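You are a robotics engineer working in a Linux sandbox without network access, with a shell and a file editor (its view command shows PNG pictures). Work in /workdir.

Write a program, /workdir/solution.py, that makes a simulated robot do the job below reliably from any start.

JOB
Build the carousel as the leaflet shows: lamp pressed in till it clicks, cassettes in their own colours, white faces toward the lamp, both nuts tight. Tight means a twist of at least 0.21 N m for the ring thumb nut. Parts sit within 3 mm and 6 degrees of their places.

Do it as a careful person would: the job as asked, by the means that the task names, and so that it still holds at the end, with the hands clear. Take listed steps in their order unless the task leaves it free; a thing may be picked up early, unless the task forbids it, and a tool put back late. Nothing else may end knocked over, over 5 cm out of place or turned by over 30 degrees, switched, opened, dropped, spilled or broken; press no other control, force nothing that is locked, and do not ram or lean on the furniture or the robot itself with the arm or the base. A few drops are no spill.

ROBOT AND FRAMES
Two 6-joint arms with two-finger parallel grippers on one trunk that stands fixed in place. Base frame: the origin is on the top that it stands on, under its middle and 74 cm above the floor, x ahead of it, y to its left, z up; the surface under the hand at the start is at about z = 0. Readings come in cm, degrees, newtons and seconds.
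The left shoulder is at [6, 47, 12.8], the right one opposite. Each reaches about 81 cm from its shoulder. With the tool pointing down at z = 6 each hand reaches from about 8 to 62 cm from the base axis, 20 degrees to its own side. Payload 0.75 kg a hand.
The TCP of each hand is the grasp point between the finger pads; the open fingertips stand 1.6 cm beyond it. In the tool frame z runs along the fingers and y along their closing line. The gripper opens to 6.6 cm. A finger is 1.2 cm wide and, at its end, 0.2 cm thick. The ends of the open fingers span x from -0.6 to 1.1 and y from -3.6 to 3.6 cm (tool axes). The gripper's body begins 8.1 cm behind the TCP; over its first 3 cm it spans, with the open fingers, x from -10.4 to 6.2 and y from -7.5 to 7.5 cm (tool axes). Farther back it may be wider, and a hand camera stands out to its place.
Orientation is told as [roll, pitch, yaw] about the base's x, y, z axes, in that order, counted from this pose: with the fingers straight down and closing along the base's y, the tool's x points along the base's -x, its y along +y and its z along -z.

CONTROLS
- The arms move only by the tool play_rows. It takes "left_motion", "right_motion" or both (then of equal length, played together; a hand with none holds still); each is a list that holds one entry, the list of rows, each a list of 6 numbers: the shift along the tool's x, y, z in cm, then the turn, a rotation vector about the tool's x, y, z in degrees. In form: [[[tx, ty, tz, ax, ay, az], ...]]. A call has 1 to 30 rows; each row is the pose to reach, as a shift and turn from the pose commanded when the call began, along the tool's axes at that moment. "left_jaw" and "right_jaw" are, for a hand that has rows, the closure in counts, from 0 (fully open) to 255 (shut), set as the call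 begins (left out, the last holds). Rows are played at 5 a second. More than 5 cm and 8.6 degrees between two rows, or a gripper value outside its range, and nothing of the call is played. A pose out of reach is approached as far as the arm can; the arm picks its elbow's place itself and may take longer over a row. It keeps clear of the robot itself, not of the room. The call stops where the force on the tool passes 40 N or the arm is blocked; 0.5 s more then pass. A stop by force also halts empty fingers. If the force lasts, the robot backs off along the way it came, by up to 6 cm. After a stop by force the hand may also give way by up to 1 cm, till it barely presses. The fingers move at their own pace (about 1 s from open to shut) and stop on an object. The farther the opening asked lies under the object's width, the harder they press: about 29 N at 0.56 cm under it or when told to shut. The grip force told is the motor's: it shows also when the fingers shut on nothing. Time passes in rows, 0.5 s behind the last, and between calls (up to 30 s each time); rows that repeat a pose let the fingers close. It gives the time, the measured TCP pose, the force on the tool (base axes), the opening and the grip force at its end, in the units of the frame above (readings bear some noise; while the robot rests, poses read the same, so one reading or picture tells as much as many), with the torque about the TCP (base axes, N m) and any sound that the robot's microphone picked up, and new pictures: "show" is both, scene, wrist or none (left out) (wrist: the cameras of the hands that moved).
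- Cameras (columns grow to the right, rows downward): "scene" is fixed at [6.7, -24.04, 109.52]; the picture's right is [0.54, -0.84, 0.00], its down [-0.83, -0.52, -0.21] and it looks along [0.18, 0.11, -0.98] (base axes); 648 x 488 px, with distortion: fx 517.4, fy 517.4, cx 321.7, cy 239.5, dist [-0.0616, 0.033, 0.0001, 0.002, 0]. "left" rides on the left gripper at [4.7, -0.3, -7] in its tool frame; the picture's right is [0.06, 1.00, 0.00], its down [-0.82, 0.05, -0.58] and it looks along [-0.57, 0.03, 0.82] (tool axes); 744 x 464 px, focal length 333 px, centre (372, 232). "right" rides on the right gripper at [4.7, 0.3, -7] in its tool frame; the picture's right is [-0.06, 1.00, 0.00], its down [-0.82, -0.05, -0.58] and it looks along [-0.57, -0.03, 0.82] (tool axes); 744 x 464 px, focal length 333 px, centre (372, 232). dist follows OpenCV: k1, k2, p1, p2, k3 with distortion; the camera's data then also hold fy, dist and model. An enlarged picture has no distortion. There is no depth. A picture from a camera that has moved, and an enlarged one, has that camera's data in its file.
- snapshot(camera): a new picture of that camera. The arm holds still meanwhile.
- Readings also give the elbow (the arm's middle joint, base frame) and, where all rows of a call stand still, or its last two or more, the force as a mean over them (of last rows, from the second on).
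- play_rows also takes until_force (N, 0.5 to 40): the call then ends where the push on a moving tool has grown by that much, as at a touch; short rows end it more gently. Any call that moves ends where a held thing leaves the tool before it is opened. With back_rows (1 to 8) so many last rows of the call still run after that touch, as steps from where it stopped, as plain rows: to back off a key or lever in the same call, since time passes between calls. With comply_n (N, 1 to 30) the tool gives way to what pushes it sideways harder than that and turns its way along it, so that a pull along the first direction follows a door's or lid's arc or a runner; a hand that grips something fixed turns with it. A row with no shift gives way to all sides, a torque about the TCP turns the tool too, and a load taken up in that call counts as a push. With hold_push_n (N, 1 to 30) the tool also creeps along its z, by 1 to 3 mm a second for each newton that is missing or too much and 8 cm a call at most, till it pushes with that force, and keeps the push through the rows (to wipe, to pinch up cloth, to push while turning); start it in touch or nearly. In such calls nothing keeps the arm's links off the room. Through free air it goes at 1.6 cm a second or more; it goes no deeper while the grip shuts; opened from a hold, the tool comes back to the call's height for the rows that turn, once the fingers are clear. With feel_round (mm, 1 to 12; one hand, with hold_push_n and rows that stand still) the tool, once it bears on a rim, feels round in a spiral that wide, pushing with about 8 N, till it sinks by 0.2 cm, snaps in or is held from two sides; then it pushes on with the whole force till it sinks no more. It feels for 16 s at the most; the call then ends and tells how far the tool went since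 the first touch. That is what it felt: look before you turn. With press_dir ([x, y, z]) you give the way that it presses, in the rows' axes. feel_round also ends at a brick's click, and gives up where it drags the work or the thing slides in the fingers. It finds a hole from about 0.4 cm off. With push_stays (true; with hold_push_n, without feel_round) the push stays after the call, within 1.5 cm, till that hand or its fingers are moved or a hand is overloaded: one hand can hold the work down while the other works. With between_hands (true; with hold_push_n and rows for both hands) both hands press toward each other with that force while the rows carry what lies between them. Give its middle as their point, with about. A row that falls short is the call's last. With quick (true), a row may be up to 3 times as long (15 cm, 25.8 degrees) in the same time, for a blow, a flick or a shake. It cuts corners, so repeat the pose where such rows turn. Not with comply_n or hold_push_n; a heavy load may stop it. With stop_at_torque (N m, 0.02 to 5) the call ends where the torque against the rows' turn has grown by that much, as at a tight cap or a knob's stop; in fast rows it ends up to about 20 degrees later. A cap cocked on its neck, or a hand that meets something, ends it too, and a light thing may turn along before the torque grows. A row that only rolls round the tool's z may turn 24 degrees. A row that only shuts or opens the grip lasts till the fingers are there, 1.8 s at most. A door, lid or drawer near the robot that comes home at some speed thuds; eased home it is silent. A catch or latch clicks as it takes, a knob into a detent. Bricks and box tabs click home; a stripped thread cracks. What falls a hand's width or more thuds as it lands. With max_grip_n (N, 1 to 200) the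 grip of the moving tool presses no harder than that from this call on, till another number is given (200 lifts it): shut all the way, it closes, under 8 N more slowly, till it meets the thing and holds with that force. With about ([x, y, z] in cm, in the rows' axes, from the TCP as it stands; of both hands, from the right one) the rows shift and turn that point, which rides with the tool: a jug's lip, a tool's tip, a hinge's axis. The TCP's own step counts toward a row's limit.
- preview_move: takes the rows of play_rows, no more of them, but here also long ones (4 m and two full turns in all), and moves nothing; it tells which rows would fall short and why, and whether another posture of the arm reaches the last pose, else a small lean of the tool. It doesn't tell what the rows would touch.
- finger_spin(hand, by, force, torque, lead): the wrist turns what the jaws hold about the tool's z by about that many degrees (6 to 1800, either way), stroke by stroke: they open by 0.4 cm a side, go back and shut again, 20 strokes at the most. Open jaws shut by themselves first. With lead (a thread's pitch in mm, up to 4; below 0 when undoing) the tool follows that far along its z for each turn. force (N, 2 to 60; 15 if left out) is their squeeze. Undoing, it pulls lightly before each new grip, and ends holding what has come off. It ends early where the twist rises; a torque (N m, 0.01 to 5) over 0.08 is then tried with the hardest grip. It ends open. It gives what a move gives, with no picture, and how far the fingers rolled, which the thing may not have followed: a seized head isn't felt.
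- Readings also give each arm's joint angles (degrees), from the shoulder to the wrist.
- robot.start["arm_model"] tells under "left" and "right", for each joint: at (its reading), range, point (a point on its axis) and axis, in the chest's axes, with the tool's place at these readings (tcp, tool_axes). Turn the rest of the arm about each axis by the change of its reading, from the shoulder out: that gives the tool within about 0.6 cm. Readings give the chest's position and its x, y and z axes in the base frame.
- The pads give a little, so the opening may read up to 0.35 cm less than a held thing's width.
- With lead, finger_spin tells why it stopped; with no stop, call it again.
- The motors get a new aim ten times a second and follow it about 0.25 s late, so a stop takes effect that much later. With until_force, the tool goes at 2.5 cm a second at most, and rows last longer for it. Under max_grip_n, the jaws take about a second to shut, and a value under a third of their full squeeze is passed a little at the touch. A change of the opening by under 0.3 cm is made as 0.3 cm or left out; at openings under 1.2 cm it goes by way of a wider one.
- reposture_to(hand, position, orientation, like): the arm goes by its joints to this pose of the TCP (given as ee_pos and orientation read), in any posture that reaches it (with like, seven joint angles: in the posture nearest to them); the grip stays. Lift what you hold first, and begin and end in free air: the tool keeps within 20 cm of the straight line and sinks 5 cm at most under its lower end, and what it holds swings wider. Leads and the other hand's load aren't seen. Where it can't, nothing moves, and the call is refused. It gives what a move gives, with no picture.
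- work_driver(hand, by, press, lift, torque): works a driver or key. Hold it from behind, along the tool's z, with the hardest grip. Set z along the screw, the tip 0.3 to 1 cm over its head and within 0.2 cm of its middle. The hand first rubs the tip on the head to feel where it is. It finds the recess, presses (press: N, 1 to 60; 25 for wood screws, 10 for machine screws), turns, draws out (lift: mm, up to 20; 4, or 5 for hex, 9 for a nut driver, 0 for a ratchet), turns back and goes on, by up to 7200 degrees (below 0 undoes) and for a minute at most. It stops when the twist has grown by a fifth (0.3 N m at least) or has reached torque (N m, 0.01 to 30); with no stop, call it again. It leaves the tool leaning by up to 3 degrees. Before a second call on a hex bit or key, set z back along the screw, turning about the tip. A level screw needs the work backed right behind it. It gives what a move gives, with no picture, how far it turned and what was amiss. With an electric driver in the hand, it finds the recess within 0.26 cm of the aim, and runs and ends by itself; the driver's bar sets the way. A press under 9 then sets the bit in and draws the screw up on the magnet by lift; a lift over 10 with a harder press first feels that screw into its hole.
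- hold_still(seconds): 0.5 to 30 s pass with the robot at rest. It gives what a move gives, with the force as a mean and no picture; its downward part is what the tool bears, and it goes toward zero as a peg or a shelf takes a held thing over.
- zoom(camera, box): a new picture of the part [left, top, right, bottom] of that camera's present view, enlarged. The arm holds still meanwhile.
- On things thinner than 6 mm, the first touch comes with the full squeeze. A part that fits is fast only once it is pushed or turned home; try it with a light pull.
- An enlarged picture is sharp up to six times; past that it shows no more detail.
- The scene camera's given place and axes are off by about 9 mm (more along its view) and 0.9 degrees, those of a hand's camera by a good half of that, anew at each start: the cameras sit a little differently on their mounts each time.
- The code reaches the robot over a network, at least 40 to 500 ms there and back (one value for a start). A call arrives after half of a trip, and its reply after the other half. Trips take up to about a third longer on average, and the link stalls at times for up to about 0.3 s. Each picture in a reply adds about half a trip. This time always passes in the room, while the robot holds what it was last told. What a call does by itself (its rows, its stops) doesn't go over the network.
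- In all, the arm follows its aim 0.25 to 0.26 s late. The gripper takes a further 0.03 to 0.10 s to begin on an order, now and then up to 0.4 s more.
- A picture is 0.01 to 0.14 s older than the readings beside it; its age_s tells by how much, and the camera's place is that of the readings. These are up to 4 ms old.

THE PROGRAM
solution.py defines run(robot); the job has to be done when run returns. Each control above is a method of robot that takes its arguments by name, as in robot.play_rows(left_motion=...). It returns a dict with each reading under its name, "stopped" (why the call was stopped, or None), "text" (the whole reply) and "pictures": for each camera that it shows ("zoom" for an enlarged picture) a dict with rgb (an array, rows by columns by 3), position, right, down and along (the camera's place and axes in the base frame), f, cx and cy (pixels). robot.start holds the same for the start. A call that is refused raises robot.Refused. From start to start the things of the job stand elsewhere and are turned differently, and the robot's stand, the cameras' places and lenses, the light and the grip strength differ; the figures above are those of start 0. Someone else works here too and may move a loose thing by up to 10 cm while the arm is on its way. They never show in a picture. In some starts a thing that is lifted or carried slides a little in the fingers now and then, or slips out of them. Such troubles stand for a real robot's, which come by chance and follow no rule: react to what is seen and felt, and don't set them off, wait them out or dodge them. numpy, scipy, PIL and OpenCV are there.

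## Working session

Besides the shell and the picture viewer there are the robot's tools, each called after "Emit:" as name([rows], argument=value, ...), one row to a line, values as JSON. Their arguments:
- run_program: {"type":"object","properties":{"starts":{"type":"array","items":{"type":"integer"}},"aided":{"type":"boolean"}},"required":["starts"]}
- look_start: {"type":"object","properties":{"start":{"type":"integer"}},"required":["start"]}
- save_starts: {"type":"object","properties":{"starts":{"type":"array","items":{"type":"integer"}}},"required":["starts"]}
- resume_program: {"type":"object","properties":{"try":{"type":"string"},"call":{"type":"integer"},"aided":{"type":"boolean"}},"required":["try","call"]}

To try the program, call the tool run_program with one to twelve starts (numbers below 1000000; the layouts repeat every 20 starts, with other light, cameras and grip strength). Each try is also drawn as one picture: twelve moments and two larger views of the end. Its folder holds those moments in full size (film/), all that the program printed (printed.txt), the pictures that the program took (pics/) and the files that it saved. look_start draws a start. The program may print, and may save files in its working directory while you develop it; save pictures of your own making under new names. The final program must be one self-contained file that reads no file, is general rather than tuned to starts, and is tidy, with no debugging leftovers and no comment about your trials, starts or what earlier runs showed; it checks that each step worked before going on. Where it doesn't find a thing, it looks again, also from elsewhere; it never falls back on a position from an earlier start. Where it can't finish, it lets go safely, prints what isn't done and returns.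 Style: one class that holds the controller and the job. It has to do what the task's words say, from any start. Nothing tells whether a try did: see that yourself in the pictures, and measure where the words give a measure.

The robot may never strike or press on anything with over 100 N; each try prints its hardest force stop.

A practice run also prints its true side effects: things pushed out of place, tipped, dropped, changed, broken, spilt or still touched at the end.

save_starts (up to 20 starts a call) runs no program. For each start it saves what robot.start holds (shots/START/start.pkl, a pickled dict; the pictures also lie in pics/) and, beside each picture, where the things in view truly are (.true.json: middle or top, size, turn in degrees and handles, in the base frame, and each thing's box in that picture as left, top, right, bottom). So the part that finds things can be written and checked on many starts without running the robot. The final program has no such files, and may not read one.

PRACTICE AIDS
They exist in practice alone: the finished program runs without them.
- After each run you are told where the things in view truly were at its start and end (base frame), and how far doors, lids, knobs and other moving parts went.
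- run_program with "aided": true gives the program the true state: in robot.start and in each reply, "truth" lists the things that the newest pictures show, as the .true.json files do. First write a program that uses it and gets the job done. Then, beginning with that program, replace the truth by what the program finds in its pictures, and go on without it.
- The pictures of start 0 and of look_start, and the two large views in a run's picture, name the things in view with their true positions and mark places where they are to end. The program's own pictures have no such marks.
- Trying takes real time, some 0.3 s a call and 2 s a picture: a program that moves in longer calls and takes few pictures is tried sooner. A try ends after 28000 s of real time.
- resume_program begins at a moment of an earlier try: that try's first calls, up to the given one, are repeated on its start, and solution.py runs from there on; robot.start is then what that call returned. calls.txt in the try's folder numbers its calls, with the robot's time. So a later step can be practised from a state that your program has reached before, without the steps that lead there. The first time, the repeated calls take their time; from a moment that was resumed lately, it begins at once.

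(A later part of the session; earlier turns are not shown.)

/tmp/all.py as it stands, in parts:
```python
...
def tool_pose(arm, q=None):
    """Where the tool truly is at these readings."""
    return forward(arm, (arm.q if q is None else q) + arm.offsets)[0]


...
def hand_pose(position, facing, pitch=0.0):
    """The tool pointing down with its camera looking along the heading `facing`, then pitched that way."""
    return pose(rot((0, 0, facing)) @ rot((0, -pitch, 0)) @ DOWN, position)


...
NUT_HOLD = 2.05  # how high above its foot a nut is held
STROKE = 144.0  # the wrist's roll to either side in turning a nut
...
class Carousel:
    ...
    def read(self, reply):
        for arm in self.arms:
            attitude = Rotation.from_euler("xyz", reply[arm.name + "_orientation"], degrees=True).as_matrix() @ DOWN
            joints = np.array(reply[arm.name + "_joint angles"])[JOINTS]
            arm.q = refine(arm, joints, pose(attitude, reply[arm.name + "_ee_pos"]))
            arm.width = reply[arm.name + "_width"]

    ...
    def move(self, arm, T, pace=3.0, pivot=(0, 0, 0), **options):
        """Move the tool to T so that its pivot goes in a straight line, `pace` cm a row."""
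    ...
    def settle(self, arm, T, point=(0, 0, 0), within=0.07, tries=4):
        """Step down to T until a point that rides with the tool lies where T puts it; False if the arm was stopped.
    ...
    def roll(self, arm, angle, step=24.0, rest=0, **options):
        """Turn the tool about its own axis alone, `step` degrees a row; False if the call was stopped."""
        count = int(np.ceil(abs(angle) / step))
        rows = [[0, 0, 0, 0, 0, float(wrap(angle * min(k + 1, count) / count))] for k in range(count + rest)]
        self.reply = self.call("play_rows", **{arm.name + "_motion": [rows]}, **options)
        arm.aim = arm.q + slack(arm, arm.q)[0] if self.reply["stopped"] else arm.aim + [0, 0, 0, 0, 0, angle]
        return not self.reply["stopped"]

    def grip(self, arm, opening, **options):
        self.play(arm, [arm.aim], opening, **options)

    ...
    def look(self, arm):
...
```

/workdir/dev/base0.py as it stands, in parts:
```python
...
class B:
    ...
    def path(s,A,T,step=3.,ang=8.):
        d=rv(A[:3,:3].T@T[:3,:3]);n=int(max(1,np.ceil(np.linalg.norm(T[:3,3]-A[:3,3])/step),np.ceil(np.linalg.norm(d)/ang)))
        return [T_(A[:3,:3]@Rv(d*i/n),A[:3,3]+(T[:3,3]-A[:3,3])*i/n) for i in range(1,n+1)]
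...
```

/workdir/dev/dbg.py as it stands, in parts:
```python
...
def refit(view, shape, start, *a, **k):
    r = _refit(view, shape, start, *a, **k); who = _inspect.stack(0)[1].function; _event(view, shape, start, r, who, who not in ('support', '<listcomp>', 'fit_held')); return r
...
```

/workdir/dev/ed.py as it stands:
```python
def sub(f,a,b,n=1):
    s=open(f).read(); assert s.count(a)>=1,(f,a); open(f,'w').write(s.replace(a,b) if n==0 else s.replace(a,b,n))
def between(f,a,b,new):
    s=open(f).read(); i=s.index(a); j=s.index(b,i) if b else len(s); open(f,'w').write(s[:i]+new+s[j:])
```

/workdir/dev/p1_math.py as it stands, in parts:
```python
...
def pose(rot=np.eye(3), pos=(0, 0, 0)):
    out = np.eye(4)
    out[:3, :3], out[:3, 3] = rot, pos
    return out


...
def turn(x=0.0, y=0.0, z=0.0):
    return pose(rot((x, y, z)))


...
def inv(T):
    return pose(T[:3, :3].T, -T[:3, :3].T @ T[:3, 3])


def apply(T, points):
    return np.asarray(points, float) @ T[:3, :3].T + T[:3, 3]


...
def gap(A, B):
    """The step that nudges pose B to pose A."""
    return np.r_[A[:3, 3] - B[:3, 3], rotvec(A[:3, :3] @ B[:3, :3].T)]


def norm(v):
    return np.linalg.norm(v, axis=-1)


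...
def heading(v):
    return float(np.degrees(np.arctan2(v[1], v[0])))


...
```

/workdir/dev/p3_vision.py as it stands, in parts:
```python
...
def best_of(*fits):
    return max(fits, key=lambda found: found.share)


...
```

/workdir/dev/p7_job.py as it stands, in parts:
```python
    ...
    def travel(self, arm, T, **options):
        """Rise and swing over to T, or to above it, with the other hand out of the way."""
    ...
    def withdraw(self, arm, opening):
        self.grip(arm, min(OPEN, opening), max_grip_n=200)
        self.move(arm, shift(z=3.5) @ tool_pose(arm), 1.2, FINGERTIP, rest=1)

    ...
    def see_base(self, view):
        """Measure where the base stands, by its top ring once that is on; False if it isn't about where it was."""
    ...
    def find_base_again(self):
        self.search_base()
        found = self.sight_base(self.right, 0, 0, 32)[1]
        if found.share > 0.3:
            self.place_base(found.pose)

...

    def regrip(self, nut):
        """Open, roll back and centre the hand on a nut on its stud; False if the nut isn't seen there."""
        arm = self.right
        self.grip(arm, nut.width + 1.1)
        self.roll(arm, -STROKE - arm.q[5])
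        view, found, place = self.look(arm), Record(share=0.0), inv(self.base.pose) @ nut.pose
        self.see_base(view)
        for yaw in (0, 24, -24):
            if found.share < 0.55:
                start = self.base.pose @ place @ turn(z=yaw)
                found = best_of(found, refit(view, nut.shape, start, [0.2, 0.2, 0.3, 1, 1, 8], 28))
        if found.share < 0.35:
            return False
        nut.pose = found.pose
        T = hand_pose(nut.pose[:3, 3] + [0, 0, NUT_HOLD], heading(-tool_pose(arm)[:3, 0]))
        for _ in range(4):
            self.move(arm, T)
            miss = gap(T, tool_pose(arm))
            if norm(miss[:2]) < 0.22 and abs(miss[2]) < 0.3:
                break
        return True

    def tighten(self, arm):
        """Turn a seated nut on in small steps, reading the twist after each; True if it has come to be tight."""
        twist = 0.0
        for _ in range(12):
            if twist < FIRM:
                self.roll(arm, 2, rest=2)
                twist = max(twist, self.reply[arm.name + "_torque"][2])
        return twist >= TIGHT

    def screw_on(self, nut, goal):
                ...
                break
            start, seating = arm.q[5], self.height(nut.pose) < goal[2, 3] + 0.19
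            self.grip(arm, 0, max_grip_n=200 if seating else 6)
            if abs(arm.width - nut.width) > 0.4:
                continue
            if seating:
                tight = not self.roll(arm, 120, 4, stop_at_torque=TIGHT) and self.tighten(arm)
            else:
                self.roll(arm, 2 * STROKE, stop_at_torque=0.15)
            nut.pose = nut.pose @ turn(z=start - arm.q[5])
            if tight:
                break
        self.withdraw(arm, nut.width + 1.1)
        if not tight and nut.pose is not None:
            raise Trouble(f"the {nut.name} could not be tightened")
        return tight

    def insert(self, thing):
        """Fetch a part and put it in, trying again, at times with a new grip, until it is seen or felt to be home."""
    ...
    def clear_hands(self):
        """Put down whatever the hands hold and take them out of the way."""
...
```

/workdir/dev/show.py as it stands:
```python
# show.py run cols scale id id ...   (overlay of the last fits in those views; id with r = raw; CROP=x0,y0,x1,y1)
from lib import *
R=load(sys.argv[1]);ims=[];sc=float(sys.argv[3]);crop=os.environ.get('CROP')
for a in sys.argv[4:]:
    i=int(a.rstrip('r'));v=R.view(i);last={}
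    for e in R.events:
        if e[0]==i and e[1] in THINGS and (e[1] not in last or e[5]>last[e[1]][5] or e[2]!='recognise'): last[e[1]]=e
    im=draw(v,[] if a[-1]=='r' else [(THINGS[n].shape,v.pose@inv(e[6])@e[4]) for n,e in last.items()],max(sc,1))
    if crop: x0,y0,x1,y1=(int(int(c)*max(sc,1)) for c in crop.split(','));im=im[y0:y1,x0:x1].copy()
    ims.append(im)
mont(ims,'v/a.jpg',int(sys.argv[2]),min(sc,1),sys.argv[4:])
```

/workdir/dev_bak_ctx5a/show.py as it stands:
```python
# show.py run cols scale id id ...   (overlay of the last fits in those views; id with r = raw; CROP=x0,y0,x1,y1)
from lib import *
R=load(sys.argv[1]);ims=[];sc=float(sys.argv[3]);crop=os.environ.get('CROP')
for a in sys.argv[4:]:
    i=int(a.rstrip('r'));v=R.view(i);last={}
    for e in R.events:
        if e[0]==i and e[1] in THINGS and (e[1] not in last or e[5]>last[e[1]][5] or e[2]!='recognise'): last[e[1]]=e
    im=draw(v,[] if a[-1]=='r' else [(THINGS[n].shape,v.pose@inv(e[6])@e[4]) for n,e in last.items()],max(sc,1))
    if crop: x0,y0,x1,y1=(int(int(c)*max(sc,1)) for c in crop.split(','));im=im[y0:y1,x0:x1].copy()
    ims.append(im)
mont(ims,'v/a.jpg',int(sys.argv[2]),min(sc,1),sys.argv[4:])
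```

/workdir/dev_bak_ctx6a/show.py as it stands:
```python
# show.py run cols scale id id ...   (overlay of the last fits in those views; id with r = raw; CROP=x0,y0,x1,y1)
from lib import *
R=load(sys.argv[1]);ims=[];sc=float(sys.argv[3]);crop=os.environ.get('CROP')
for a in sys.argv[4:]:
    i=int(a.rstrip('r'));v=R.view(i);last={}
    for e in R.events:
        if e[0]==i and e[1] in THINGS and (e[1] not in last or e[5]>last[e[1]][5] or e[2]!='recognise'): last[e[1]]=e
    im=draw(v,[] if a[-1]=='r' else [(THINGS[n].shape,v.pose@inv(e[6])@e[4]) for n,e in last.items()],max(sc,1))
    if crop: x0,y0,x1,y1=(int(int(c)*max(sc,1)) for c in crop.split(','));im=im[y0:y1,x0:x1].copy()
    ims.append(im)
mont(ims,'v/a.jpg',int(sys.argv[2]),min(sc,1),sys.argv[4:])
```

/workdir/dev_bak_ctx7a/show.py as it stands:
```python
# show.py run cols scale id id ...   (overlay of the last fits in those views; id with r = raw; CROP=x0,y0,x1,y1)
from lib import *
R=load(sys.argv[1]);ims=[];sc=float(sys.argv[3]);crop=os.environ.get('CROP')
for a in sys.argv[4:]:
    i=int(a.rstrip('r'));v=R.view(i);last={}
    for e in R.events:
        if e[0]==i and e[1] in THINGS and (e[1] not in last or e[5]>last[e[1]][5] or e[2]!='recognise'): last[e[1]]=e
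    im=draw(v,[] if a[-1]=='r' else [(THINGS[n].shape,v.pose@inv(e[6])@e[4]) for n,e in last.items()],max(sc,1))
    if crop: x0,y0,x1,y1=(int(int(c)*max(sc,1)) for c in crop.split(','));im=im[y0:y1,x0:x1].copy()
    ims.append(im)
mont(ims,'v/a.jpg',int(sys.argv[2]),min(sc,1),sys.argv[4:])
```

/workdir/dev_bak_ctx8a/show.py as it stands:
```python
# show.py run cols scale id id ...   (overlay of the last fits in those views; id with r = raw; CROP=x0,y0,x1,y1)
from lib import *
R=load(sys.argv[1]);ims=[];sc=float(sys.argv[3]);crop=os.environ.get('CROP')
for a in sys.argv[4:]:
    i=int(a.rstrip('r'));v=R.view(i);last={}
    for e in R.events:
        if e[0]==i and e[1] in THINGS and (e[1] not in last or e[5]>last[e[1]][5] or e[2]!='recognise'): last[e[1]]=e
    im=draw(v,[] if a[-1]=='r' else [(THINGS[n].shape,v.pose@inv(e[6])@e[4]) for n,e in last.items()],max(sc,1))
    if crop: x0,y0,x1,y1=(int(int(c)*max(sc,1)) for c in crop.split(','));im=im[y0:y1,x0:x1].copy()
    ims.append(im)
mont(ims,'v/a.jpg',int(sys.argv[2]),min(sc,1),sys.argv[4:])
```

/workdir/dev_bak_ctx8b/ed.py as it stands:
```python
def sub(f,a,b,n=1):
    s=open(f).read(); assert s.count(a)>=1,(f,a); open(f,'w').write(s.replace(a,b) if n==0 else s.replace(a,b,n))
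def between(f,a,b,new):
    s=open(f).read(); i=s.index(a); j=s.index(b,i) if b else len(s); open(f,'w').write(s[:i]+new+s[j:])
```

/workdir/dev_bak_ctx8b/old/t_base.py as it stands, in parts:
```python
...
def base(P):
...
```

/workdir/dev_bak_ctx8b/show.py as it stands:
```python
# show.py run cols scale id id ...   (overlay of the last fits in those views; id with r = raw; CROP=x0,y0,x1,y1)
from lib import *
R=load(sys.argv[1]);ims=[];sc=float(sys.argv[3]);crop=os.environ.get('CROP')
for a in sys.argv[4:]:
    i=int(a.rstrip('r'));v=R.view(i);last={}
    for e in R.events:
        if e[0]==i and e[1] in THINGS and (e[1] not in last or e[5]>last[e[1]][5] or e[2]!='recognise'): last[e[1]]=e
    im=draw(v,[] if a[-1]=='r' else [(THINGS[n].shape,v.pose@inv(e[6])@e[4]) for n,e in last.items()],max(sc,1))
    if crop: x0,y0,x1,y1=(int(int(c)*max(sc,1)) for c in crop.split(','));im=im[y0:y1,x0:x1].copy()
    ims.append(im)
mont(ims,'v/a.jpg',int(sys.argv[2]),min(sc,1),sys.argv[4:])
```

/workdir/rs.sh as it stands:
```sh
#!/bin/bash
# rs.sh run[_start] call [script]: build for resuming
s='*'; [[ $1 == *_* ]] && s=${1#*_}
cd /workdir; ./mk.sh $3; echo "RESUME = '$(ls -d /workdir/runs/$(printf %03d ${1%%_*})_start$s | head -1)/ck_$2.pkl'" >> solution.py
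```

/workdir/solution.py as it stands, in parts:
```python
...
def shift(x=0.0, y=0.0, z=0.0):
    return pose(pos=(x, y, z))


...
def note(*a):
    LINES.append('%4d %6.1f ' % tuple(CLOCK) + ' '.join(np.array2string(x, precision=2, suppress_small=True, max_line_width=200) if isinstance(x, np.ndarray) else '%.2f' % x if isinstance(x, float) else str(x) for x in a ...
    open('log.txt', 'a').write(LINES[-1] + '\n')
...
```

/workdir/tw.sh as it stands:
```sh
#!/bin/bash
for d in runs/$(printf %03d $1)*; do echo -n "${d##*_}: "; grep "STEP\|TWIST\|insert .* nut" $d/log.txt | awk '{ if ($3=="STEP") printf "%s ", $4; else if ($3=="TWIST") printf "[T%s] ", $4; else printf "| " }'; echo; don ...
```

Emit:
run_program(starts=[80,81,82,83,84,85,86])

```text
start 80: the program ran to its end; ended at 1137 s after 758 calls; force stops 0; side effects: none; picture: runs/055_start80/film.png
truly, at the start (base frame, cm): carousel base middle [28.3, -21.0, 7.2], turned 76.0 degrees; red strip cassette middle [30.0, 11.0, 5.5], turned 65.0 degrees; orange strip cassette middle [44.8, -51.0, 5.5], turned -90.0 degrees; yellow strip cassette middle [37.0, 10.0, 5.5], turned -54.0 degrees; green strip cassette middle [44.8, -39.0, 5.5], turned -90.0 degrees; teal strip cassette middle [48.3, -42.0, 5.5], turned 88.0 degrees; blue strip cassette middle [24.8, 16.3, 5.5], turned 7.0 degrees; purple strip cassette middle [44.8, -45.0, 5.5], turned -90.0 degrees; brown strip cassette middle [30.3, 15.8, 5.5], turned 98.0 degrees; filter sleeve middle [37.6, 0.5, 6.1], turned 157.0 degrees; carousel top ring middle [30.5, -54.4, 2.4], turned 143.0 degrees; arc lamp middle [43.5, 0.0, 5.7], turned -90.0 degrees; ring thumb nut middle [45.3, 13.8, 1.4], turned 65.0 degrees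; ring thumb nut middle [22.2, 9.2, 1.4], turned 16.0 degrees; lamp tray middle [35.0, 6.0, 1.1], turned -90.0 degrees; light carousel leaflet middle [62.0, -21.0, 13.3], turned -90.0 degrees
truly, at the end (base frame, cm): carousel base middle [28.3, -21.0, 7.2], turned 76.0 degrees; red strip cassette middle [31.1, -28.1, 7.0], turned -158.0 degrees; orange strip cassette middle [34.7, -25.1, 7.0], turned -122.0 degrees; yellow strip cassette middle [35.8, -20.4, 7.0], turned -86.0 degrees; green strip cassette middle [34.1, -16.2, 7.0], turned -50.0 degrees; teal strip cassette middle [25.5, -14.0, 7.0], turned 22.0 degrees; blue strip cassette middle [21.8, -17.0, 7.0], turned 58.0 degrees; purple strip cassette middle [20.7, -21.5, 7.0], turned 94.0 degrees; brown strip cassette middle [22.5, -26.0, 7.0], turned 130.0 degrees; filter sleeve middle [28.2, -21.0, 7.6], turned 123.0 degrees; carousel top ring middle [28.3, -21.0, 13.4], turned 76.0 degrees; arc lamp middle [28.3, -21.0, 7.2], turned -59.0 degrees; ring thumb nut middle [26.5, -28.4, 13.8], turned 9.0 degrees; ring thumb nut middle [30.1, -13.6, 13.8], turned 120.0 degrees; ring tray middle [35.0, -48.0, 1.1], turned -90.0 degrees; teal test t-shirt middle [50.0, 35.6, 2.8], its own corners (two of the hem, then the upper outer ends) [[56.3, 33.8, 0.2], [53.4, 42.5, 0.2], [50.4, 45.2, 0.1], [54.4, 27.4, 0.1]], the middle of its top edge [40.0, 37.7, 0.2], 20% lying open
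The carousel is built.

start 81: the program ran to its end; ended at 1206 s after 698 calls; force stops 0; side effects: none; picture: runs/055_start81/film.png
truly, at the start (base frame, cm): carousel base middle [34.0, -20.7, 7.2], turned -97.0 degrees; red strip cassette middle [25.4, 6.0, 5.5], turned 31.0 degrees; orange strip cassette middle [48.0, -51.2, 5.5], turned -72.0 degrees; yellow strip cassette middle [45.2, 14.6, 5.5], turned 79.0 degrees; green strip cassette middle [47.5, -55.6, 5.6], turned -32.0 degrees; teal strip cassette middle [48.4, -42.3, 5.5], turned -88.0 degrees; blue strip cassette middle [33.8, 19.5, 5.0], turned 176.0 degrees; purple strip cassette middle [44.8, -45.0, 5.5], turned -90.0 degrees; brown strip cassette middle [36.5, -5.5, 5.5], turned -171.0 degrees; filter sleeve middle [37.7, 10.9, 6.1], turned -139.0 degrees; carousel top ring middle [33.2, -53.5, 2.5], turned -173.0 degrees; arc lamp middle [43.3, -0.4, 5.7], turned -91.0 degrees; ring thumb nut middle [25.6, 15.3, 1.4], turned 0.0 degrees; ring thumb nut middle [25.7, -2.8, 1.4], turned -118.0 degrees; lamp tray middle [34.9, 5.7, 1.1], turned -91.0 degrees; light carousel leaflet middle [62.6, -19.6, 13.3], turned -91.0 degrees
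truly, at the end (base frame, cm): carousel base middle [34.1, -20.7, 7.2], turned -96.0 degrees; red strip cassette middle [30.4, -14.1, 7.0], turned 30.0 degrees; orange strip cassette middle [27.2, -17.6, 7.0], turned 65.0 degrees; yellow strip cassette middle [26.7, -22.3, 7.0], turned 102.0 degrees; green strip cassette middle [29.0, -26.4, 7.0], turned 138.0 degrees; teal strip cassette middle [37.8, -27.3, 7.0], turned -150.0 degrees; blue strip cassette middle [41.0, -23.8, 7.0], turned -114.0 degrees; purple strip cassette middle [41.6, -19.2, 7.0], turned -78.0 degrees; brown strip cassette middle [39.3, -15.2, 7.0], turned -42.0 degrees; filter sleeve middle [34.1, -20.8, 7.6], turned 156.0 degrees; carousel top ring middle [34.2, -20.7, 13.4], turned -96.0 degrees; arc lamp middle [34.1, -20.7, 7.2], turned -96.0 degrees; ring thumb nut middle [35.0, -13.2, 13.8], turned -10.0 degrees; ring thumb nut middle [33.3, -28.3, 13.8], turned -170.0 degrees; ring tray middle [35.0, -48.0, 1.1], turned -90.0 degrees; teal test t-shirt middle [50.0, 35.6, 2.8], its own corners (two of the hem, then the upper outer ends) [[56.3, 33.8, 0.2], [53.4, 42.5, 0.2], [50.4, 45.2, 0.1], [54.4, 27.4, 0.1]], the middle of its top edge [40.0, 37.7, 0.2], 20% lying open
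The carousel is built.

start 82: the program ran to its end; ended at 886 s after 615 calls; force stops 0; side effects: none; picture: runs/055_start82/film.png
truly, at the start (base frame, cm): carousel base middle [26.1, -25.5, 7.2], turned -10.0 degrees; red strip cassette middle [22.3, 5.8, 5.5], turned 73.0 degrees; orange strip cassette middle [44.8, -56.0, 5.5], turned -90.0 degrees; yellow strip cassette middle [36.9, 7.2, 5.5], turned -165.0 degrees; green strip cassette middle [44.8, -44.0, 5.5], turned -90.0 degrees; teal strip cassette middle [44.8, -62.0, 5.5], turned -90.0 degrees; blue strip cassette middle [35.6, -7.6, 5.5], turned -105.0 degrees; purple strip cassette middle [47.3, -49.6, 5.5], turned -81.0 degrees; brown strip cassette middle [29.1, 3.1, 5.5], turned 42.0 degrees; filter sleeve middle [22.5, -0.6, 6.1], turned -8.0 degrees; carousel top ring middle [29.8, -55.6, 2.4], turned 12.0 degrees; arc lamp middle [42.8, -4.6, 5.7], turned -90.0 degrees; ring thumb nut middle [27.2, 8.8, 1.4], turned -15.0 degrees; ring thumb nut middle [27.6, -8.1, 1.4], turned 174.0 degrees; lamp tray middle [34.3, 1.3, 1.1], turned -90.0 degrees; light carousel leaflet middle [61.1, -24.3, 13.3], turned -91.0 degrees
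truly, at the end (base frame, cm): carousel base middle [26.1, -25.6, 7.2], turned -10.0 degrees; red strip cassette middle [19.3, -28.9, 7.0], turned 116.0 degrees; orange strip cassette middle [22.5, -32.3, 7.0], turned 152.0 degrees; yellow strip cassette middle [27.2, -33.1, 7.0], turned -172.0 degrees; green strip cassette middle [31.4, -31.0, 7.0], turned -136.0 degrees; teal strip cassette middle [32.9, -22.2, 7.0], turned -64.0 degrees; blue strip cassette middle [29.7, -18.9, 7.0], turned -29.0 degrees; purple strip cassette middle [25.1, -18.0, 7.0], turned 8.0 degrees; brown strip cassette middle [20.8, -20.1, 7.0], turned 44.0 degrees; filter sleeve middle [26.1, -25.6, 7.6], turned -19.0 degrees; carousel top ring middle [26.2, -25.5, 13.4], turned 170.0 degrees; arc lamp middle [26.1, -25.6, 7.2], turned -85.0 degrees; ring thumb nut middle [18.6, -24.2, 13.8], turned -69.0 degrees; ring thumb nut middle [33.6, -26.9, 13.8], turned 146.0 degrees; ring tray middle [35.0, -53.0, 1.1], turned -90.0 degrees; teal test t-shirt middle [50.0, 30.6, 2.8], its own corners (two of the hem, then the upper outer ends) [[56.3, 28.8, 0.2], [53.4, 37.5, 0.2], [50.4, 40.2, 0.1], [54.4, 22.4, 0.1]], the middle of its top edge [40.0, 32.7, 0.2], 20% lying open
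The carousel is built.

start 83: the program ran to its end; ended at 1079 s after 736 calls; force stops 0; side effects: none; picture: runs/055_start83/film.png
truly, at the start (base frame, cm): carousel base middle [31.1, -19.2, 7.2], turned -88.0 degrees; red strip cassette middle [37.7, -3.8, 5.5], turned -115.0 degrees; yellow strip cassette middle [23.3, 8.9, 5.5], turned 66.0 degrees; green strip cassette middle [47.9, -42.2, 5.5], turned 93.0 degrees; teal strip cassette middle [44.8, -57.0, 5.5], turned -90.0 degrees; blue strip cassette middle [37.1, 8.5, 5.5], turned 87.0 degrees; purple strip cassette middle [47.5, -55.0, 5.5], turned 79.0 degrees; brown strip cassette middle [27.7, 0.5, 5.5], turned -76.0 degrees; filter sleeve middle [42.2, 11.8, 6.1], turned -93.0 degrees; carousel top ring middle [29.9, -53.5, 2.4], turned -14.0 degrees; arc lamp middle [41.6, 0.8, 5.7], turned -93.0 degrees; ring thumb nut middle [23.7, 17.5, 1.4], turned -2.0 degrees; ring thumb nut middle [28.2, 14.7, 1.4], turned 9.0 degrees; lamp tray middle [33.5, 7.3, 1.1], turned -93.0 degrees; light carousel leaflet middle [62.0, -21.0, 13.3], turned -90.0 degrees; teal test t-shirt middle [50.0, 35.6, 2.8], its own corners (two of the hem, then the upper outer ends) [[56.3, 33.8, 0.2], [53.4, 42.5, 0.2], [50.4, 45.2, 0.1], [54.4, 27.4, 0.1]], the middle of its top edge [40.0, 37.7, 0.2], 20% lying open
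truly, at the end (base frame, cm): carousel base middle [31.1, -19.2, 7.2], turned -88.0 degrees; red strip cassette middle [26.4, -13.3, 7.0], turned 38.0 degrees; orange strip cassette middle [23.8, -17.1, 7.0], turned 74.0 degrees; yellow strip cassette middle [23.9, -21.8, 7.0], turned 110.0 degrees; green strip cassette middle [26.8, -25.5, 7.0], turned 146.0 degrees; teal strip cassette middle [35.8, -25.2, 7.0], turned -142.0 degrees; blue strip cassette middle [38.4, -21.3, 7.0], turned -106.0 degrees; purple strip cassette middle [38.2, -16.6, 7.0], turned -70.0 degrees; brown strip cassette middle [35.3, -13.0, 7.0], turned -34.0 degrees; filter sleeve middle [31.2, -19.3, 7.6], turned -149.0 degrees; carousel top ring middle [31.2, -19.2, 13.4], turned -88.0 degrees; arc lamp middle [31.1, -19.2, 7.2], turned -91.0 degrees; ring thumb nut middle [31.3, -26.8, 13.8], turned -47.0 degrees; ring thumb nut middle [30.8, -11.6, 13.8], turned -91.0 degrees; ring tray middle [34.9, -48.0, 1.1], turned -90.0 degrees; teal test t-shirt middle [50.0, 35.6, 2.8], its own corners (two of the hem, then the upper outer ends) [[56.3, 33.8, 0.2], [53.4, 42.5, 0.2], [50.4, 45.2, 0.1], [54.4, 27.4, 0.1]], the middle of its top edge [40.0, 37.7, 0.2], 20% lying open
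The carousel is built.

start 84: the program ran to its end; ended at 1051 s after 712 calls; force stops 0; side effects: none; picture: runs/055_start84/film.png
truly, at the start (base frame, cm): carousel base middle [36.6, -20.7, 7.2], turned -172.0 degrees; red strip cassette middle [37.5, 10.7, 5.5], turned 117.0 degrees; orange strip cassette middle [44.8, -51.0, 5.5], turned -90.0 degrees; yellow strip cassette middle [24.2, 17.4, 5.5], turned -168.0 degrees; green strip cassette middle [47.9, -44.3, 5.5], turned 95.0 degrees; teal strip cassette middle [44.8, -57.0, 5.5], turned -90.0 degrees; blue strip cassette middle [28.7, 17.2, 5.5], turned 81.0 degrees; purple strip cassette middle [44.8, -45.0, 5.5], turned -90.0 degrees; brown strip cassette middle [25.1, 4.3, 5.5], turned 39.0 degrees; filter sleeve middle [44.2, 11.7, 6.1], turned -90.0 degrees; carousel top ring middle [30.5, -48.0, 2.5], turned -90.0 degrees; arc lamp middle [44.2, 0.7, 5.7], turned -90.0 degrees; ring thumb nut middle [30.7, 8.9, 1.4], turned 171.0 degrees; ring thumb nut middle [26.0, -1.7, 1.4], turned 134.0 degrees; lamp tray middle [35.7, 6.7, 1.1], turned -90.0 degrees; teal test t-shirt middle [50.0, 35.6, 2.8], its own corners (two of the hem, then the upper outer ends) [[56.3, 33.8, 0.2], [53.4, 42.5, 0.2], [50.4, 45.2, 0.1], [54.4, 27.4, 0.1]], the middle of its top edge [40.0, 37.7, 0.2], 20% lying open
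truly, at the end (base frame, cm): carousel base middle [35.4, -19.5, 7.2], turned -178.0 degrees; red strip cassette middle [41.3, -14.8, 7.0], turned -52.0 degrees; orange strip cassette middle [37.4, -12.2, 7.0], turned -16.0 degrees; yellow strip cassette middle [32.7, -12.4, 7.0], turned 20.0 degrees; green strip cassette middle [29.0, -15.4, 7.0], turned 57.0 degrees; teal strip cassette middle [29.4, -24.3, 7.0], turned 129.0 degrees; blue strip cassette middle [33.4, -26.9, 7.0], turned 165.0 degrees; purple strip cassette middle [38.0, -26.6, 7.0], turned -160.0 degrees; brown strip cassette middle [41.7, -23.8, 7.0], turned -124.0 degrees; filter sleeve middle [35.4, -19.6, 7.6], turned -163.0 degrees; carousel top ring middle [35.4, -19.6, 13.4], turned 2.0 degrees; arc lamp middle [35.4, -19.5, 7.2], turned -104.0 degrees; ring thumb nut middle [43.0, -19.2, 13.8], turned 53.0 degrees; ring thumb nut middle [27.8, -19.9, 13.8], turned 82.0 degrees; ring tray middle [35.0, -48.0, 1.1], turned -90.0 degrees; teal test t-shirt middle [50.0, 35.6, 2.8], its own corners (two of the hem, then the upper outer ends) [[56.3, 33.8, 0.2], [53.4, 42.5, 0.2], [50.4, 45.2, 0.1], [54.4, 27.4, 0.1]], the middle of its top edge [40.0, 37.7, 0.2], 20% lying open
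The carousel is built.

start 85: the program ran to its end; ended at 1041 s after 689 calls; force stops 0; side effects: none; picture: runs/055_start85/film.png
truly, at the start (base frame, cm): carousel base middle [27.6, -21.6, 7.2], turned -83.0 degrees; red strip cassette middle [36.4, 1.5, 5.5], turned -35.0 degrees; orange strip cassette middle [44.8, -51.0, 5.5], turned -90.0 degrees; yellow strip cassette middle [38.6, -4.6, 5.5], turned -103.0 degrees; green strip cassette middle [44.8, -39.0, 5.5], turned -90.0 degrees; teal strip cassette middle [44.8, -57.0, 5.5], turned -90.0 degrees; blue strip cassette middle [28.9, 7.6, 5.5], turned -86.0 degrees; purple strip cassette middle [44.8, -45.0, 5.5], turned -90.0 degrees; brown strip cassette middle [24.8, 17.2, 5.5], turned -157.0 degrees; filter sleeve middle [42.3, 11.4, 6.1], turned -88.0 degrees; carousel top ring middle [31.3, -59.4, 2.2], turned -161.0 degrees; arc lamp middle [42.7, 0.4, 5.7], turned -88.0 degrees; ring thumb nut middle [33.7, 13.3, 1.4], turned 49.0 degrees; ring thumb nut middle [23.9, 6.8, 1.4], turned -121.0 degrees; lamp tray middle [34.0, 6.1, 1.1], turned -88.0 degrees; light carousel leaflet middle [62.8, -17.2, 13.3], turned -89.0 degrees
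truly, at the end (base frame, cm): carousel base middle [27.6, -21.7, 7.2], turned -83.0 degrees; red strip cassette middle [22.4, -16.2, 7.0], turned 43.0 degrees; orange strip cassette middle [20.2, -20.3, 7.0], turned 79.0 degrees; yellow strip cassette middle [20.7, -24.9, 7.0], turned 115.0 degrees; green strip cassette middle [23.9, -28.3, 7.0], turned 151.0 degrees; teal strip cassette middle [32.8, -27.2, 7.0], turned -136.0 degrees; blue strip cassette middle [35.1, -23.1, 7.0], turned -101.0 degrees; purple strip cassette middle [34.5, -18.5, 7.0], turned -65.0 degrees; brown strip cassette middle [31.3, -15.1, 7.0], turned -29.0 degrees; filter sleeve middle [27.6, -21.8, 7.6], turned -142.0 degrees; carousel top ring middle [27.5, -21.7, 13.4], turned -83.0 degrees; arc lamp middle [27.6, -21.7, 7.2], turned -80.0 degrees; ring thumb nut middle [26.7, -14.1, 13.8], turned -73.0 degrees; ring thumb nut middle [28.5, -29.2, 13.8], turned -156.0 degrees; ring tray middle [35.0, -48.0, 1.1], turned -90.0 degrees; teal test t-shirt middle [50.0, 35.6, 2.8], its own corners (two of the hem, then the upper outer ends) [[56.3, 33.8, 0.2], [53.4, 42.5, 0.2], [50.4, 45.2, 0.1], [54.4, 27.4, 0.1]], the middle of its top edge [40.0, 37.7, 0.2], 20% lying open
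The carousel is built.

start 86: the program ran to its end; ended at 1182 s after 669 calls; force stops 0; side effects: none; picture: runs/055_start86/film.png
truly, at the start (base frame, cm): carousel base middle [32.0, -21.6, 7.2], turned -86.0 degrees; red strip cassette middle [33.1, 15.3, 5.5], turned 72.0 degrees; orange strip cassette middle [44.8, -51.0, 5.5], turned -90.0 degrees; yellow strip cassette middle [28.2, 9.7, 5.5], turned -123.0 degrees; green strip cassette middle [47.2, -40.8, 5.5], turned -112.0 degrees; teal strip cassette middle [44.8, -57.0, 5.5], turned -90.0 degrees; blue strip cassette middle [36.6, -2.0, 5.5], turned -78.0 degrees; purple strip cassette middle [49.2, -33.8, 5.0], turned 160.0 degrees; brown strip cassette middle [33.5, 1.9, 5.5], turned 170.0 degrees; filter sleeve middle [43.8, 13.1, 6.1], turned 173.0 degrees; carousel top ring middle [33.4, -60.7, 2.3], turned 3.0 degrees; arc lamp middle [40.9, -1.4, 5.7], turned -90.0 degrees; ring thumb nut middle [35.3, 6.4, 1.4], turned 110.0 degrees; ring thumb nut middle [24.9, 4.0, 1.4], turned -12.0 degrees; lamp tray middle [32.4, 4.6, 1.1], turned -90.0 degrees; light carousel leaflet middle [62.0, -21.0, 13.3], turned -90.0 degrees
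truly, at the end (base frame, cm): carousel base middle [32.0, -21.6, 7.2], turned -86.0 degrees; red strip cassette middle [27.1, -15.8, 7.0], turned 40.0 degrees; orange strip cassette middle [24.7, -19.8, 7.0], turned 77.0 degrees; yellow strip cassette middle [24.9, -24.5, 7.0], turned 112.0 degrees; green strip cassette middle [27.9, -28.1, 7.0], turned 148.0 degrees; teal strip cassette middle [36.9, -27.5, 7.0], turned -140.0 degrees; blue strip cassette middle [39.3, -23.5, 7.0], turned -104.0 degrees; purple strip cassette middle [39.0, -18.8, 7.0], turned -68.0 degrees; brown strip cassette middle [36.1, -15.2, 7.0], turned -31.0 degrees; filter sleeve middle [32.0, -21.6, 7.6], turned 117.0 degrees; carousel top ring middle [31.9, -21.6, 13.4], turned 94.0 degrees; arc lamp middle [32.0, -21.6, 7.2], turned -86.0 degrees; ring thumb nut middle [31.5, -14.0, 13.8], turned 72.0 degrees; ring thumb nut middle [32.5, -29.2, 13.8], turned -58.0 degrees; ring tray middle [35.0, -48.0, 1.1], turned -90.0 degrees; teal test t-shirt middle [50.0, 35.6, 2.8], its own corners (two of the hem, then the upper outer ends) [[56.3, 33.8, 0.2], [53.4, 42.5, 0.2], [50.4, 45.2, 0.1], [54.4, 27.4, 0.1]], the middle of its top edge [40.0, 37.7, 0.2], 20% lying open
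The carousel is built.
```

```bash
cd /workdir; ./tw.sh 55; python3 an.py 55 | cut -c1-130 | head -50;  python3 dev/t_setdown.py 55 | sed -n '1,4p;$p'
```

```text
start80: [T0.28] 0.22 0.46 | [T0.28] 0.21 0.40 | 
start81: [T0.28] 0.23 0.36 0.37 | [T0.28] 0.19 0.33 0.33 0.30 0.11 0.18 0.14 0.18 0.22 0.24 0.26 0.34 | 
start82: [T0.28] 0.20 0.38 | [T0.28] 0.18 0.28 0.45 | 
start83: [T0.28] 0.11 0.41 | [T0.28] 0.21 0.28 0.23 0.18 0.05 0.06 0.11 0.08 0.15 0.19 0.24 0.32 | 
start84: [T0.15] [T0.15] [T0.28] 0.10 0.34 0.38 | [T0.28] 0.23 0.31 0.43 | 
start85: [T0.28] 0.09 0.32 0.38 | [T0.28] 0.11 0.35 0.41 | 
start86: [T0.28] 0.30 0.35 0.37 | [T0.28] 0.12 0.39 | 
== 055_start80  758 1136.8 real 664.06 MB 331 1
   531 fit see_load v100 first nut 0.58 [-0.0 -0.0 -0.2 1.1 0.9 11.2]
== 055_start81  698 1206.0 real 676.43 MB 326 1
   48 locate second nut False [25.19 15. 0.87] 0.12 5.99 TUMBLED
== 055_start82  615 886.4 real 545.83 MB 325 2
   310 fit see_load v66 orange 0.87 [0.1 0.0 -0.9 -0.4 -1.1 -0.2]
   406 fit see_base v85 base 0.44 [-0.0 0.0 -0.0 -0.1 -0.1 -0.1]
== 055_start83  736 1078.5 real 628.68 MB 334 3
   129 fit inspect v31 purple 0.82 [2.8 -2.5 -0.0 -12.8 -15.6 -1.6]
   277 fit see_load v54 green 0.82 [0.1 -0.2 -0.5 -1.1 -1.1 0.1]
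   309 fit see_load v60 yellow 0.88 [-0.0 0.3 -0.8 3.1 0.1 -0.1]
== 055_start84  712 1050.6 real 610.84 MB 335 17
   48 locate second nut False [31.55 9.21 0.32] 19.74 0.10
   512 fit see_base v100 top ring 0.33 [-0.3 -0.1 -1.0 1.0 3.5 0.7]
   512 fit regrip v100 first nut 0.41 [-0.3 0.9 0.6 -0.9 -0.9 -0.2]
   512 fit regrip v100 first nut 0.51 [-0.4 0.9 0.4 0.2 -1.9 -0.8]
   512 fit regrip v100 first nut 0.48 [-0.5 0.9 0.3 -0.8 -0.5 -13.7]
   520 fit see_base v101 top ring 0.31 [-0.1 0.1 -0.5 -2.5 -1.3 3.1]
   520 fit regrip v101 first nut 0.73 [-0.8 1.0 -0.4 0.8 0.5 -3.3]
   527 fit see_base v102 top ring 0.24 [-0.1 -0.0 -0.1 -0.9 0.3 0.4]
   533 fit see_base v103 top ring 0.29 [-0.6 -0.6 -1.0 1.0 0.3 -0.8]
   539 fit see_base v104 top ring 0.25 [0.0 0.0 -0.1 -0.1 1.9 0.3]
   545 fit see_base v105 top ring 0.23 [-0.1 -0.1 -0.1 0.4 0.8 -0.2]
   551 fit see_base v106 top ring 0.25 [-0.0 0.0 -0.1 0.3 0.1 0.3]
   557 fit see_base v107 top ring 0.26 [-0.0 -0.0 -0.0 0.6 0.5 0.0]
   563 fit see_base v108 top ring 0.24 [0.1 0.0 0.1 0.2 0.6 -0.4]
== 055_start85  689 1041.1 real 579.90 MB 328 1
   338 fit see_load v69 orange 0.88 [0.0 -0.0 -0.6 -0.9 -0.0 -0.2]
== 055_start86  669 1181.9 real 670.20 MB 334 6
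   81 fit inspect v25 brown 0.43 [1.9 0.9 -0.4 4.5 -9.6 -2.3]
   248 fit see_load v57 yellow 0.87 [-0.0 -0.1 -0.7 0.4 0.2 0.5]
   340 fit see_load v72 red 0.87 [0.0 -0.1 -0.5 -0.2 -0.2 0.2]
   382 fit inspect v79 filter sleeve 0.65 [-0.8 -1.8 0.4 -0.1 0.3 -0.0]
   451 fit see_load v89 top ring 0.67 [0.1 -0.0 -0.7 -0.1 0.1 -0.0]
   477 fit see_load v94 first nut 0.52 [0.0 -0.0 -0.9 -2.5 0.4 -0.0]
0.30 from 0.46 row 4 055_start80 538 first left
0.27 from 0.27 row 3 055_start84 602 second left
0.22 from 0.22 row 2 055_start82 513 second left
0.22 from 0.22 row 1 055_start83 514 first left
32 [-0.21 -0.07  0.04  0.22]
```

```bash
cd /workdir; awk '$1>=494 && $1<=584' runs/055_start84/log.txt | cut -c1-150 | sed 's/; the commanded pose.*//' | head -64; rm -f v/a.jpg; python3 dev/show.py 55_84 2 0.8 98 99 100 101
```

```text
 494  691.3    fit see_load v97 first nut 0.57 [ 0.07  0.08 -0.16 -0.13 -0.11 -0.13]
 494  691.3    load True [-0.24 -0.01  2.07] [-126.68  127.37   -0.09] 2.98
 494  691.3    fit see_base v97 top ring 0.79 [-0.01 -0.01 -0.14  0.09 -0.22  0.1 ]
 497  694.1    fit see_base v98 top ring 0.80 [ 0.04  0.    0.01  0.15  0.28 -0.23]
 497  694.1    fit bring_over v98 first nut 0.62 [ 0.   -0.    0.01  0.   -0.    0.  ]
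 500  697.4    settle True [-0.04 -0.04  0.08  0.13 -0.1   0.24]
 500  697.4 bring_over first nut True F [-0.1  1.2  3.9]
 504  703.6    grip 4.05 -> 4.09
 506  706.6    fit see_base v99 top ring 0.72 [ 0.01 -0.03  0.05 -0.17 -0.55  0.07]
 506  706.6    fit regrip v99 first nut 0.70 [ 0.03 -0.05  0.01  0.23  0.83 -1.71]
 507  708.0 regrip first nut True F [ 0.8 -0.5 -3.1]
 508  709.6    grip 0 -> 3.10
 509  711.7    < play_rows stopped in row 6 (right hand): the torque grew by the amount asked
 509  711.7    TWIST 0.15 [-0.12, 0.06, -0.05] [-1.2, 2.1, 0.0]
 510  712.7    grip 4.05 -> 4.06
 512  714.3    fit see_base v100 top ring 0.33 [-0.35 -0.13 -1.    1.    3.46  0.65]
 512  714.3    fit regrip v100 first nut 0.41 [-0.31  0.88  0.57 -0.93 -0.92 -0.2 ]
 512  714.3    fit regrip v100 first nut 0.51 [-0.44  0.93  0.36  0.23 -1.91 -0.82]
 512  714.3    fit regrip v100 first nut 0.48 [ -0.51   0.89   0.33  -0.76  -0.45 -13.65]
 515  717.8 regrip first nut True F [-0.8 -0.5 -5.6]
 516  719.6    grip 0 -> 2.98
 517  721.4    < play_rows stopped in row 5 (right hand): the torque grew by the amount asked
 517  721.4    TWIST 0.15 [-0.13, 0.17, -0.01] [0.6, 1.4, 2.0]
 518  722.4    grip 4.05 -> 4.06
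 520  723.8    fit see_base v101 top ring 0.31 [-0.06  0.08 -0.48 -2.46 -1.28  3.08]
 520  723.8    fit regrip v101 first nut 0.73 [-0.75  1.   -0.38  0.77  0.47 -3.3 ]
 522  726.3 regrip first nut True F [-0.3 -0.5 -5.7]
 523  728.1    grip 0 -> 3.01
 525  732.1    grip 4.05 -> 4.00
 527  735.5    fit see_base v102 top ring 0.24 [-0.06 -0.   -0.13 -0.88  0.34  0.37]
 527  735.5    fit regrip v102 first nut 0.71 [ -0.05   0.01  -0.05  -0.5    1.11 -12.87]
 528  736.9 regrip first nut True F [1.7 1.7 4.8]
 529  738.5    grip 0 -> 2.98
 531  742.5    grip 4.05 -> 4.06
 533  745.6    fit see_base v103 top ring 0.29 [-0.57 -0.61 -0.99  1.02  0.26 -0.75]
 533  745.6    fit regrip v103 first nut 0.68 [-0.   -0.04 -0.14 -0.15  0.18 -0.22]
 534  747.0 regrip first nut True F [ 2.1  2.9 -3.3]
 535  748.6    grip 0 -> 2.98
 537  752.7    grip 4.05 -> 4.06
 539  755.9    fit see_base v104 top ring 0.25 [ 0.03  0.04 -0.05 -0.07  1.94  0.35]
 539  755.9    fit regrip v104 first nut 0.68 [-0.02  0.02 -0.07 -0.17  0.22 -0.25]
 540  757.3 regrip first nut True F [-1.7 -2.8 -1.2]
 541  758.9    grip 0 -> 2.98
 543  763.1    grip 4.05 -> 4.09
 545  766.5    fit see_base v105 top ring 0.23 [-0.06 -0.07 -0.14  0.4   0.85 -0.17]
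 545  766.5    fit regrip v105 first nut 0.68 [ 0.03  0.   -0.12  0.16 -0.01 -0.14]
 546  767.8 regrip first nut True F [6.8 7.7 1.6]
 547  769.5    grip 0 -> 2.98
 549  773.5    grip 4.05 -> 4.06
 551  776.6    fit see_base v106 top ring 0.25 [-0.04  0.   -0.05  0.29  0.06  0.3 ]
 551  776.6    fit regrip v106 first nut 0.65 [-0.01  0.   -0.1   0.    0.1  -2.82]
 552  778.2 regrip first nut True F [-4.4 -6.1 -3.3]
 553  779.8    grip 0 -> 2.94
 555  783.8    grip 4.05 -> 4.06
 557  787.1    fit see_base v107 top ring 0.26 [-0.02 -0.01 -0.01  0.58  0.45  0.01]
 557  787.1    fit regrip v107 first nut 0.64 [-0.   -0.02 -0.07 -0.15 -0.02 -1.58]
 558  788.6 regrip first nut True F [5.  8.2 1.4]
 559  789.6    grip 0 -> 2.88
 561  797.2    grip 4.05 -> 4.00
 563  798.9    fit see_base v108 top ring 0.24 [ 0.1   0.03  0.11  0.21  0.63 -0.4 ]
 563  798.9    fit regrip v108 first nut 0.67 [ 0.    0.02 -0.08 -0.09  0.01  0.19]
 564  800.4 regrip first nut True F [-4.1 -5.  -1.8]
 565  801.4    grip 0 -> 3.01
 567  809.1    grip 4.05 -> 4.00
```

View /workdir/v/a.jpg

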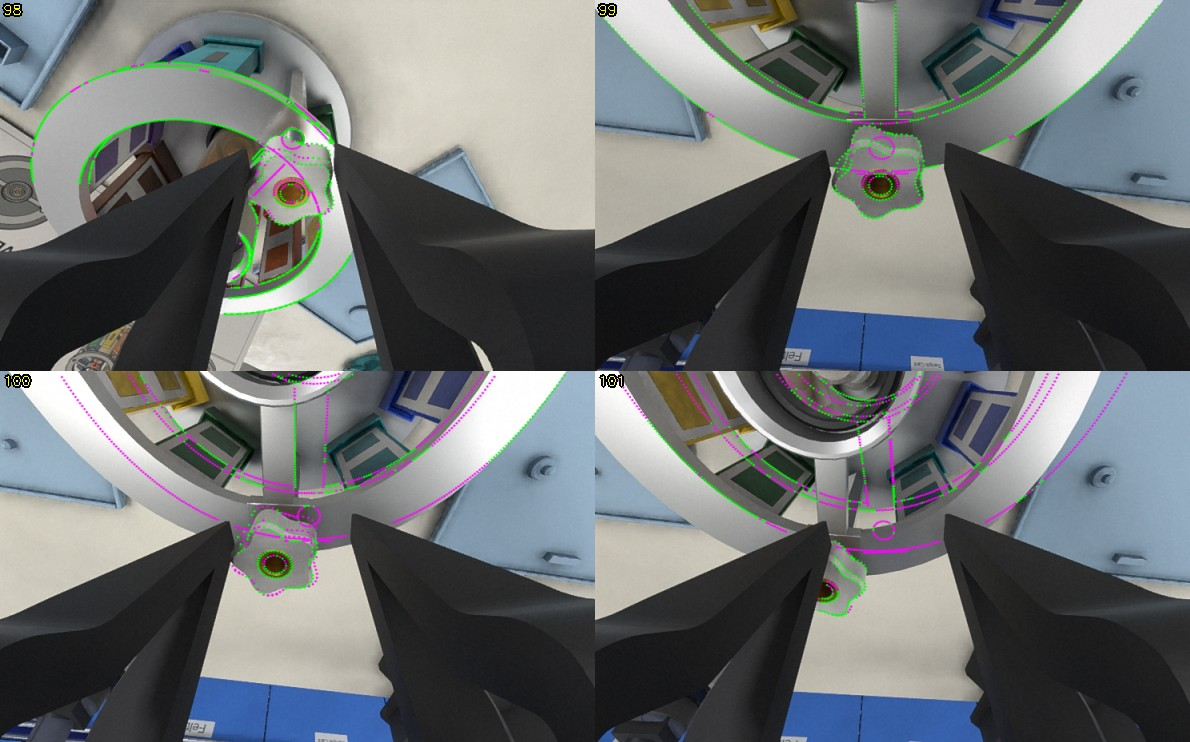

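```bash
cd /workdir && cp -r dev dev_bak_ctx8c && python3 - <<'E'
import sys; sys.path.insert(0,'dev')
from ed import sub
s = open('dev/p7_job.py').read()
a, b = s.index('    def regrip(self, nut):'), s.index('    def tighten(self, arm):')
new = '''    def sight_nut(self, nut, place):
        """Measure how a nut sits at about this place on the carousel; False if it isn't seen there."""
        view, found = self.look(self.right), Record(share=0.0)
        self.see_base(view)
        for yaw in (0, 24, -24):
            if found.share < 0.55:
                start = self.base.pose @ place @ turn(z=yaw)
                found = best_of(found, refit(view, nut.shape, start, [0.2, 0.2, 0.3, 1, 1, 8], 28))
        nut.pose = found.pose
        return found.share > 0.35

    def regrip(self, nut):
        """Open, roll back and centre the hand on a nut on its stud; False if the nut isn't seen there.

        If the carousel has shifted under the hand, the hand leaves it and comes back from above.
        """
        arm, place = self.right, inv(self.base.pose) @ nut.pose
        self.grip(arm, nut.width + 1.1)
        self.roll(arm, -STROKE - arm.q[5])
        facing = heading(-tool_pose(arm)[:3, 0])
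        if not self.sight_nut(nut, place) or norm(gap(nut.pose, tool_pose(arm))[:2]) > 0.6:
            above = apply(place, [0, 0, NUT_HOLD + 2])
            self.withdraw(arm, nut.width + 1.1)
            self.find_base_again()
            self.travel(arm, hand_pose(apply(self.base.pose, above), facing), rest=1)
            self.see_base(self.look(arm))
            self.settle(arm, hand_pose(apply(self.base.pose, above), facing))
            if not self.sight_nut(nut, place):
                return False
        T = hand_pose(nut.pose[:3, 3] + [0, 0, NUT_HOLD], facing)
        for _ in range(4):
            self.move(arm, T)
            miss = gap(T, tool_pose(arm))
            if norm(miss[:2]) < 0.22 and abs(miss[2]) < 0.3:
                break
        return True

'''
open('dev/p7_job.py', 'w').write(s[:a] + new + s[b:])
sub('dev/p7_job.py', '''            else:
                self.roll(arm, 2 * STROKE, stop_at_torque=0.15)
''', '''            elif not self.roll(arm, 2 * STROKE, stop_at_torque=0.15):
                self.withdraw(arm, nut.width + 1.1)
''')
E
grep -n "def gap" -A6 dev/p1_math.py; grep -n "def best_of" -A4 dev/p3_vision.py; grep -n "def raised" -A16 dev/p*.py | cut -d- -f3-; grep -n "regrip" dev/dbg.py an.py; ls runs/055_start84 | grep ck_ | tr '\n' ' '; grep -n "NUT_HOLD =\|CLEAR_HEIGHT =" dev/p*.py
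```

```text
53:def gap(A, B):
54-    """The step that nudges pose B to pose A."""
55-    return np.r_[A[:3, 3] - B[:3, 3], rotvec(A[:3, :3] @ B[:3, :3].T)]
56-
57-
58-def norm(v):
59-    return np.linalg.norm(v, axis=-1)
183:def best_of(*fits):
184-    return max(fits, key=lambda found: found.share)
185-
186-
187-def beats(new, old, factor):
dev/p5_things.py:324:def raised(arm, T):
    """T, lifted above everything on the bench, and turned toward straight down as far as the wrist needs."""
    for share in np.linspace(0, 1, 9):
        turned = nudge(T, np.r_[0, 0, 0, share * np.degrees(np.cross(T[:3, 2], [0, 0, -1]))])
        high = within_reach(arm, kept_clear(arm, shift(z=max(0, -headroom(arm, turned))) @ turned), lowest(arm))
        if solve(arm, high) is not None:
            break
    return high


def clutter(view, thing, grasp):
    """The share of the place where the fingers come down that is crossed by other things' edges."""
    beside = span(thing, grasp) / 2 + np.arange(0.15, 1.5, 0.15)
    points = np.stack(np.meshgrid(np.arange(-0.6, 1.2, 0.2), beside, (1.6, 0.9, 0.2)), -1)
    points = apply(thing.pose @ grasp, np.concatenate([points, points * [1, -1, 1]]).reshape(-1, 3))
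    own = Record(hidden=np.zeros_like(view.hidden))
    hide(own, project(view, apply(thing.pose, thing.shape.points)))
dev/dbg.py:73:for _n in 'plan settle locate calibrate grip see_load inspect take set_down bring_over lower descend insert search resting_place push press_in screw_on regrip in_place drop_in find_base_again learn_arms'.split():
an.py:14:            lim={'see_load':.45,'see_base':.9,'take':.8,'inspect':1.8,'regrip':.5}.get(w[3],9)
ck_109.pkl ck_139.pkl ck_194.pkl ck_227.pkl ck_256.pkl ck_314.pkl ck_343.pkl ck_399.pkl ck_451.pkl ck_478.pkl ck_48.pkl ck_577.pkl ck_78.pkl dev/p5_things.py:13:NUT_HOLD = 2.05  # how high above its foot a nut is held
```

```bash
cd /workdir && python3 - <<'E'
import sys; sys.path.insert(0,'dev')
from ed import sub
sub('dev/p7_job.py', "view, found = self.look(self.right), Record(share=0.0)\n", "view, found = self.look(self.right), Record(share=0.0, pose=nut.pose)\n")
E
cat > dev/s_drag.py <<'E'
def script(job):
    arm, count, inner = job.right, [0], job.regrip
    def regrip(nut):
        count[0] += 1
        if count[0] in (4, 7, 15):
            T = tool_pose(arm); d = {4: 1.0, 7: -2.5, 15: 1.6}[count[0]]
            job.grip(arm, 0, max_grip_n=200)
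            job.move(arm, T @ shift(d), 0.3); job.grip(arm, nut.width + 1.1); job.move(arm, T, 0.5)
            note('DRAGGED', d)
        return inner(nut)
    job.regrip = regrip
    for nut in job.nuts: job.insert(nut)
    job.clear_hands()
E
./rs.sh 55_84 478 s_drag; tail -1 solution.py
```

```text
RESUME = '/workdir/runs/055_start84/ck_478.pkl'
```

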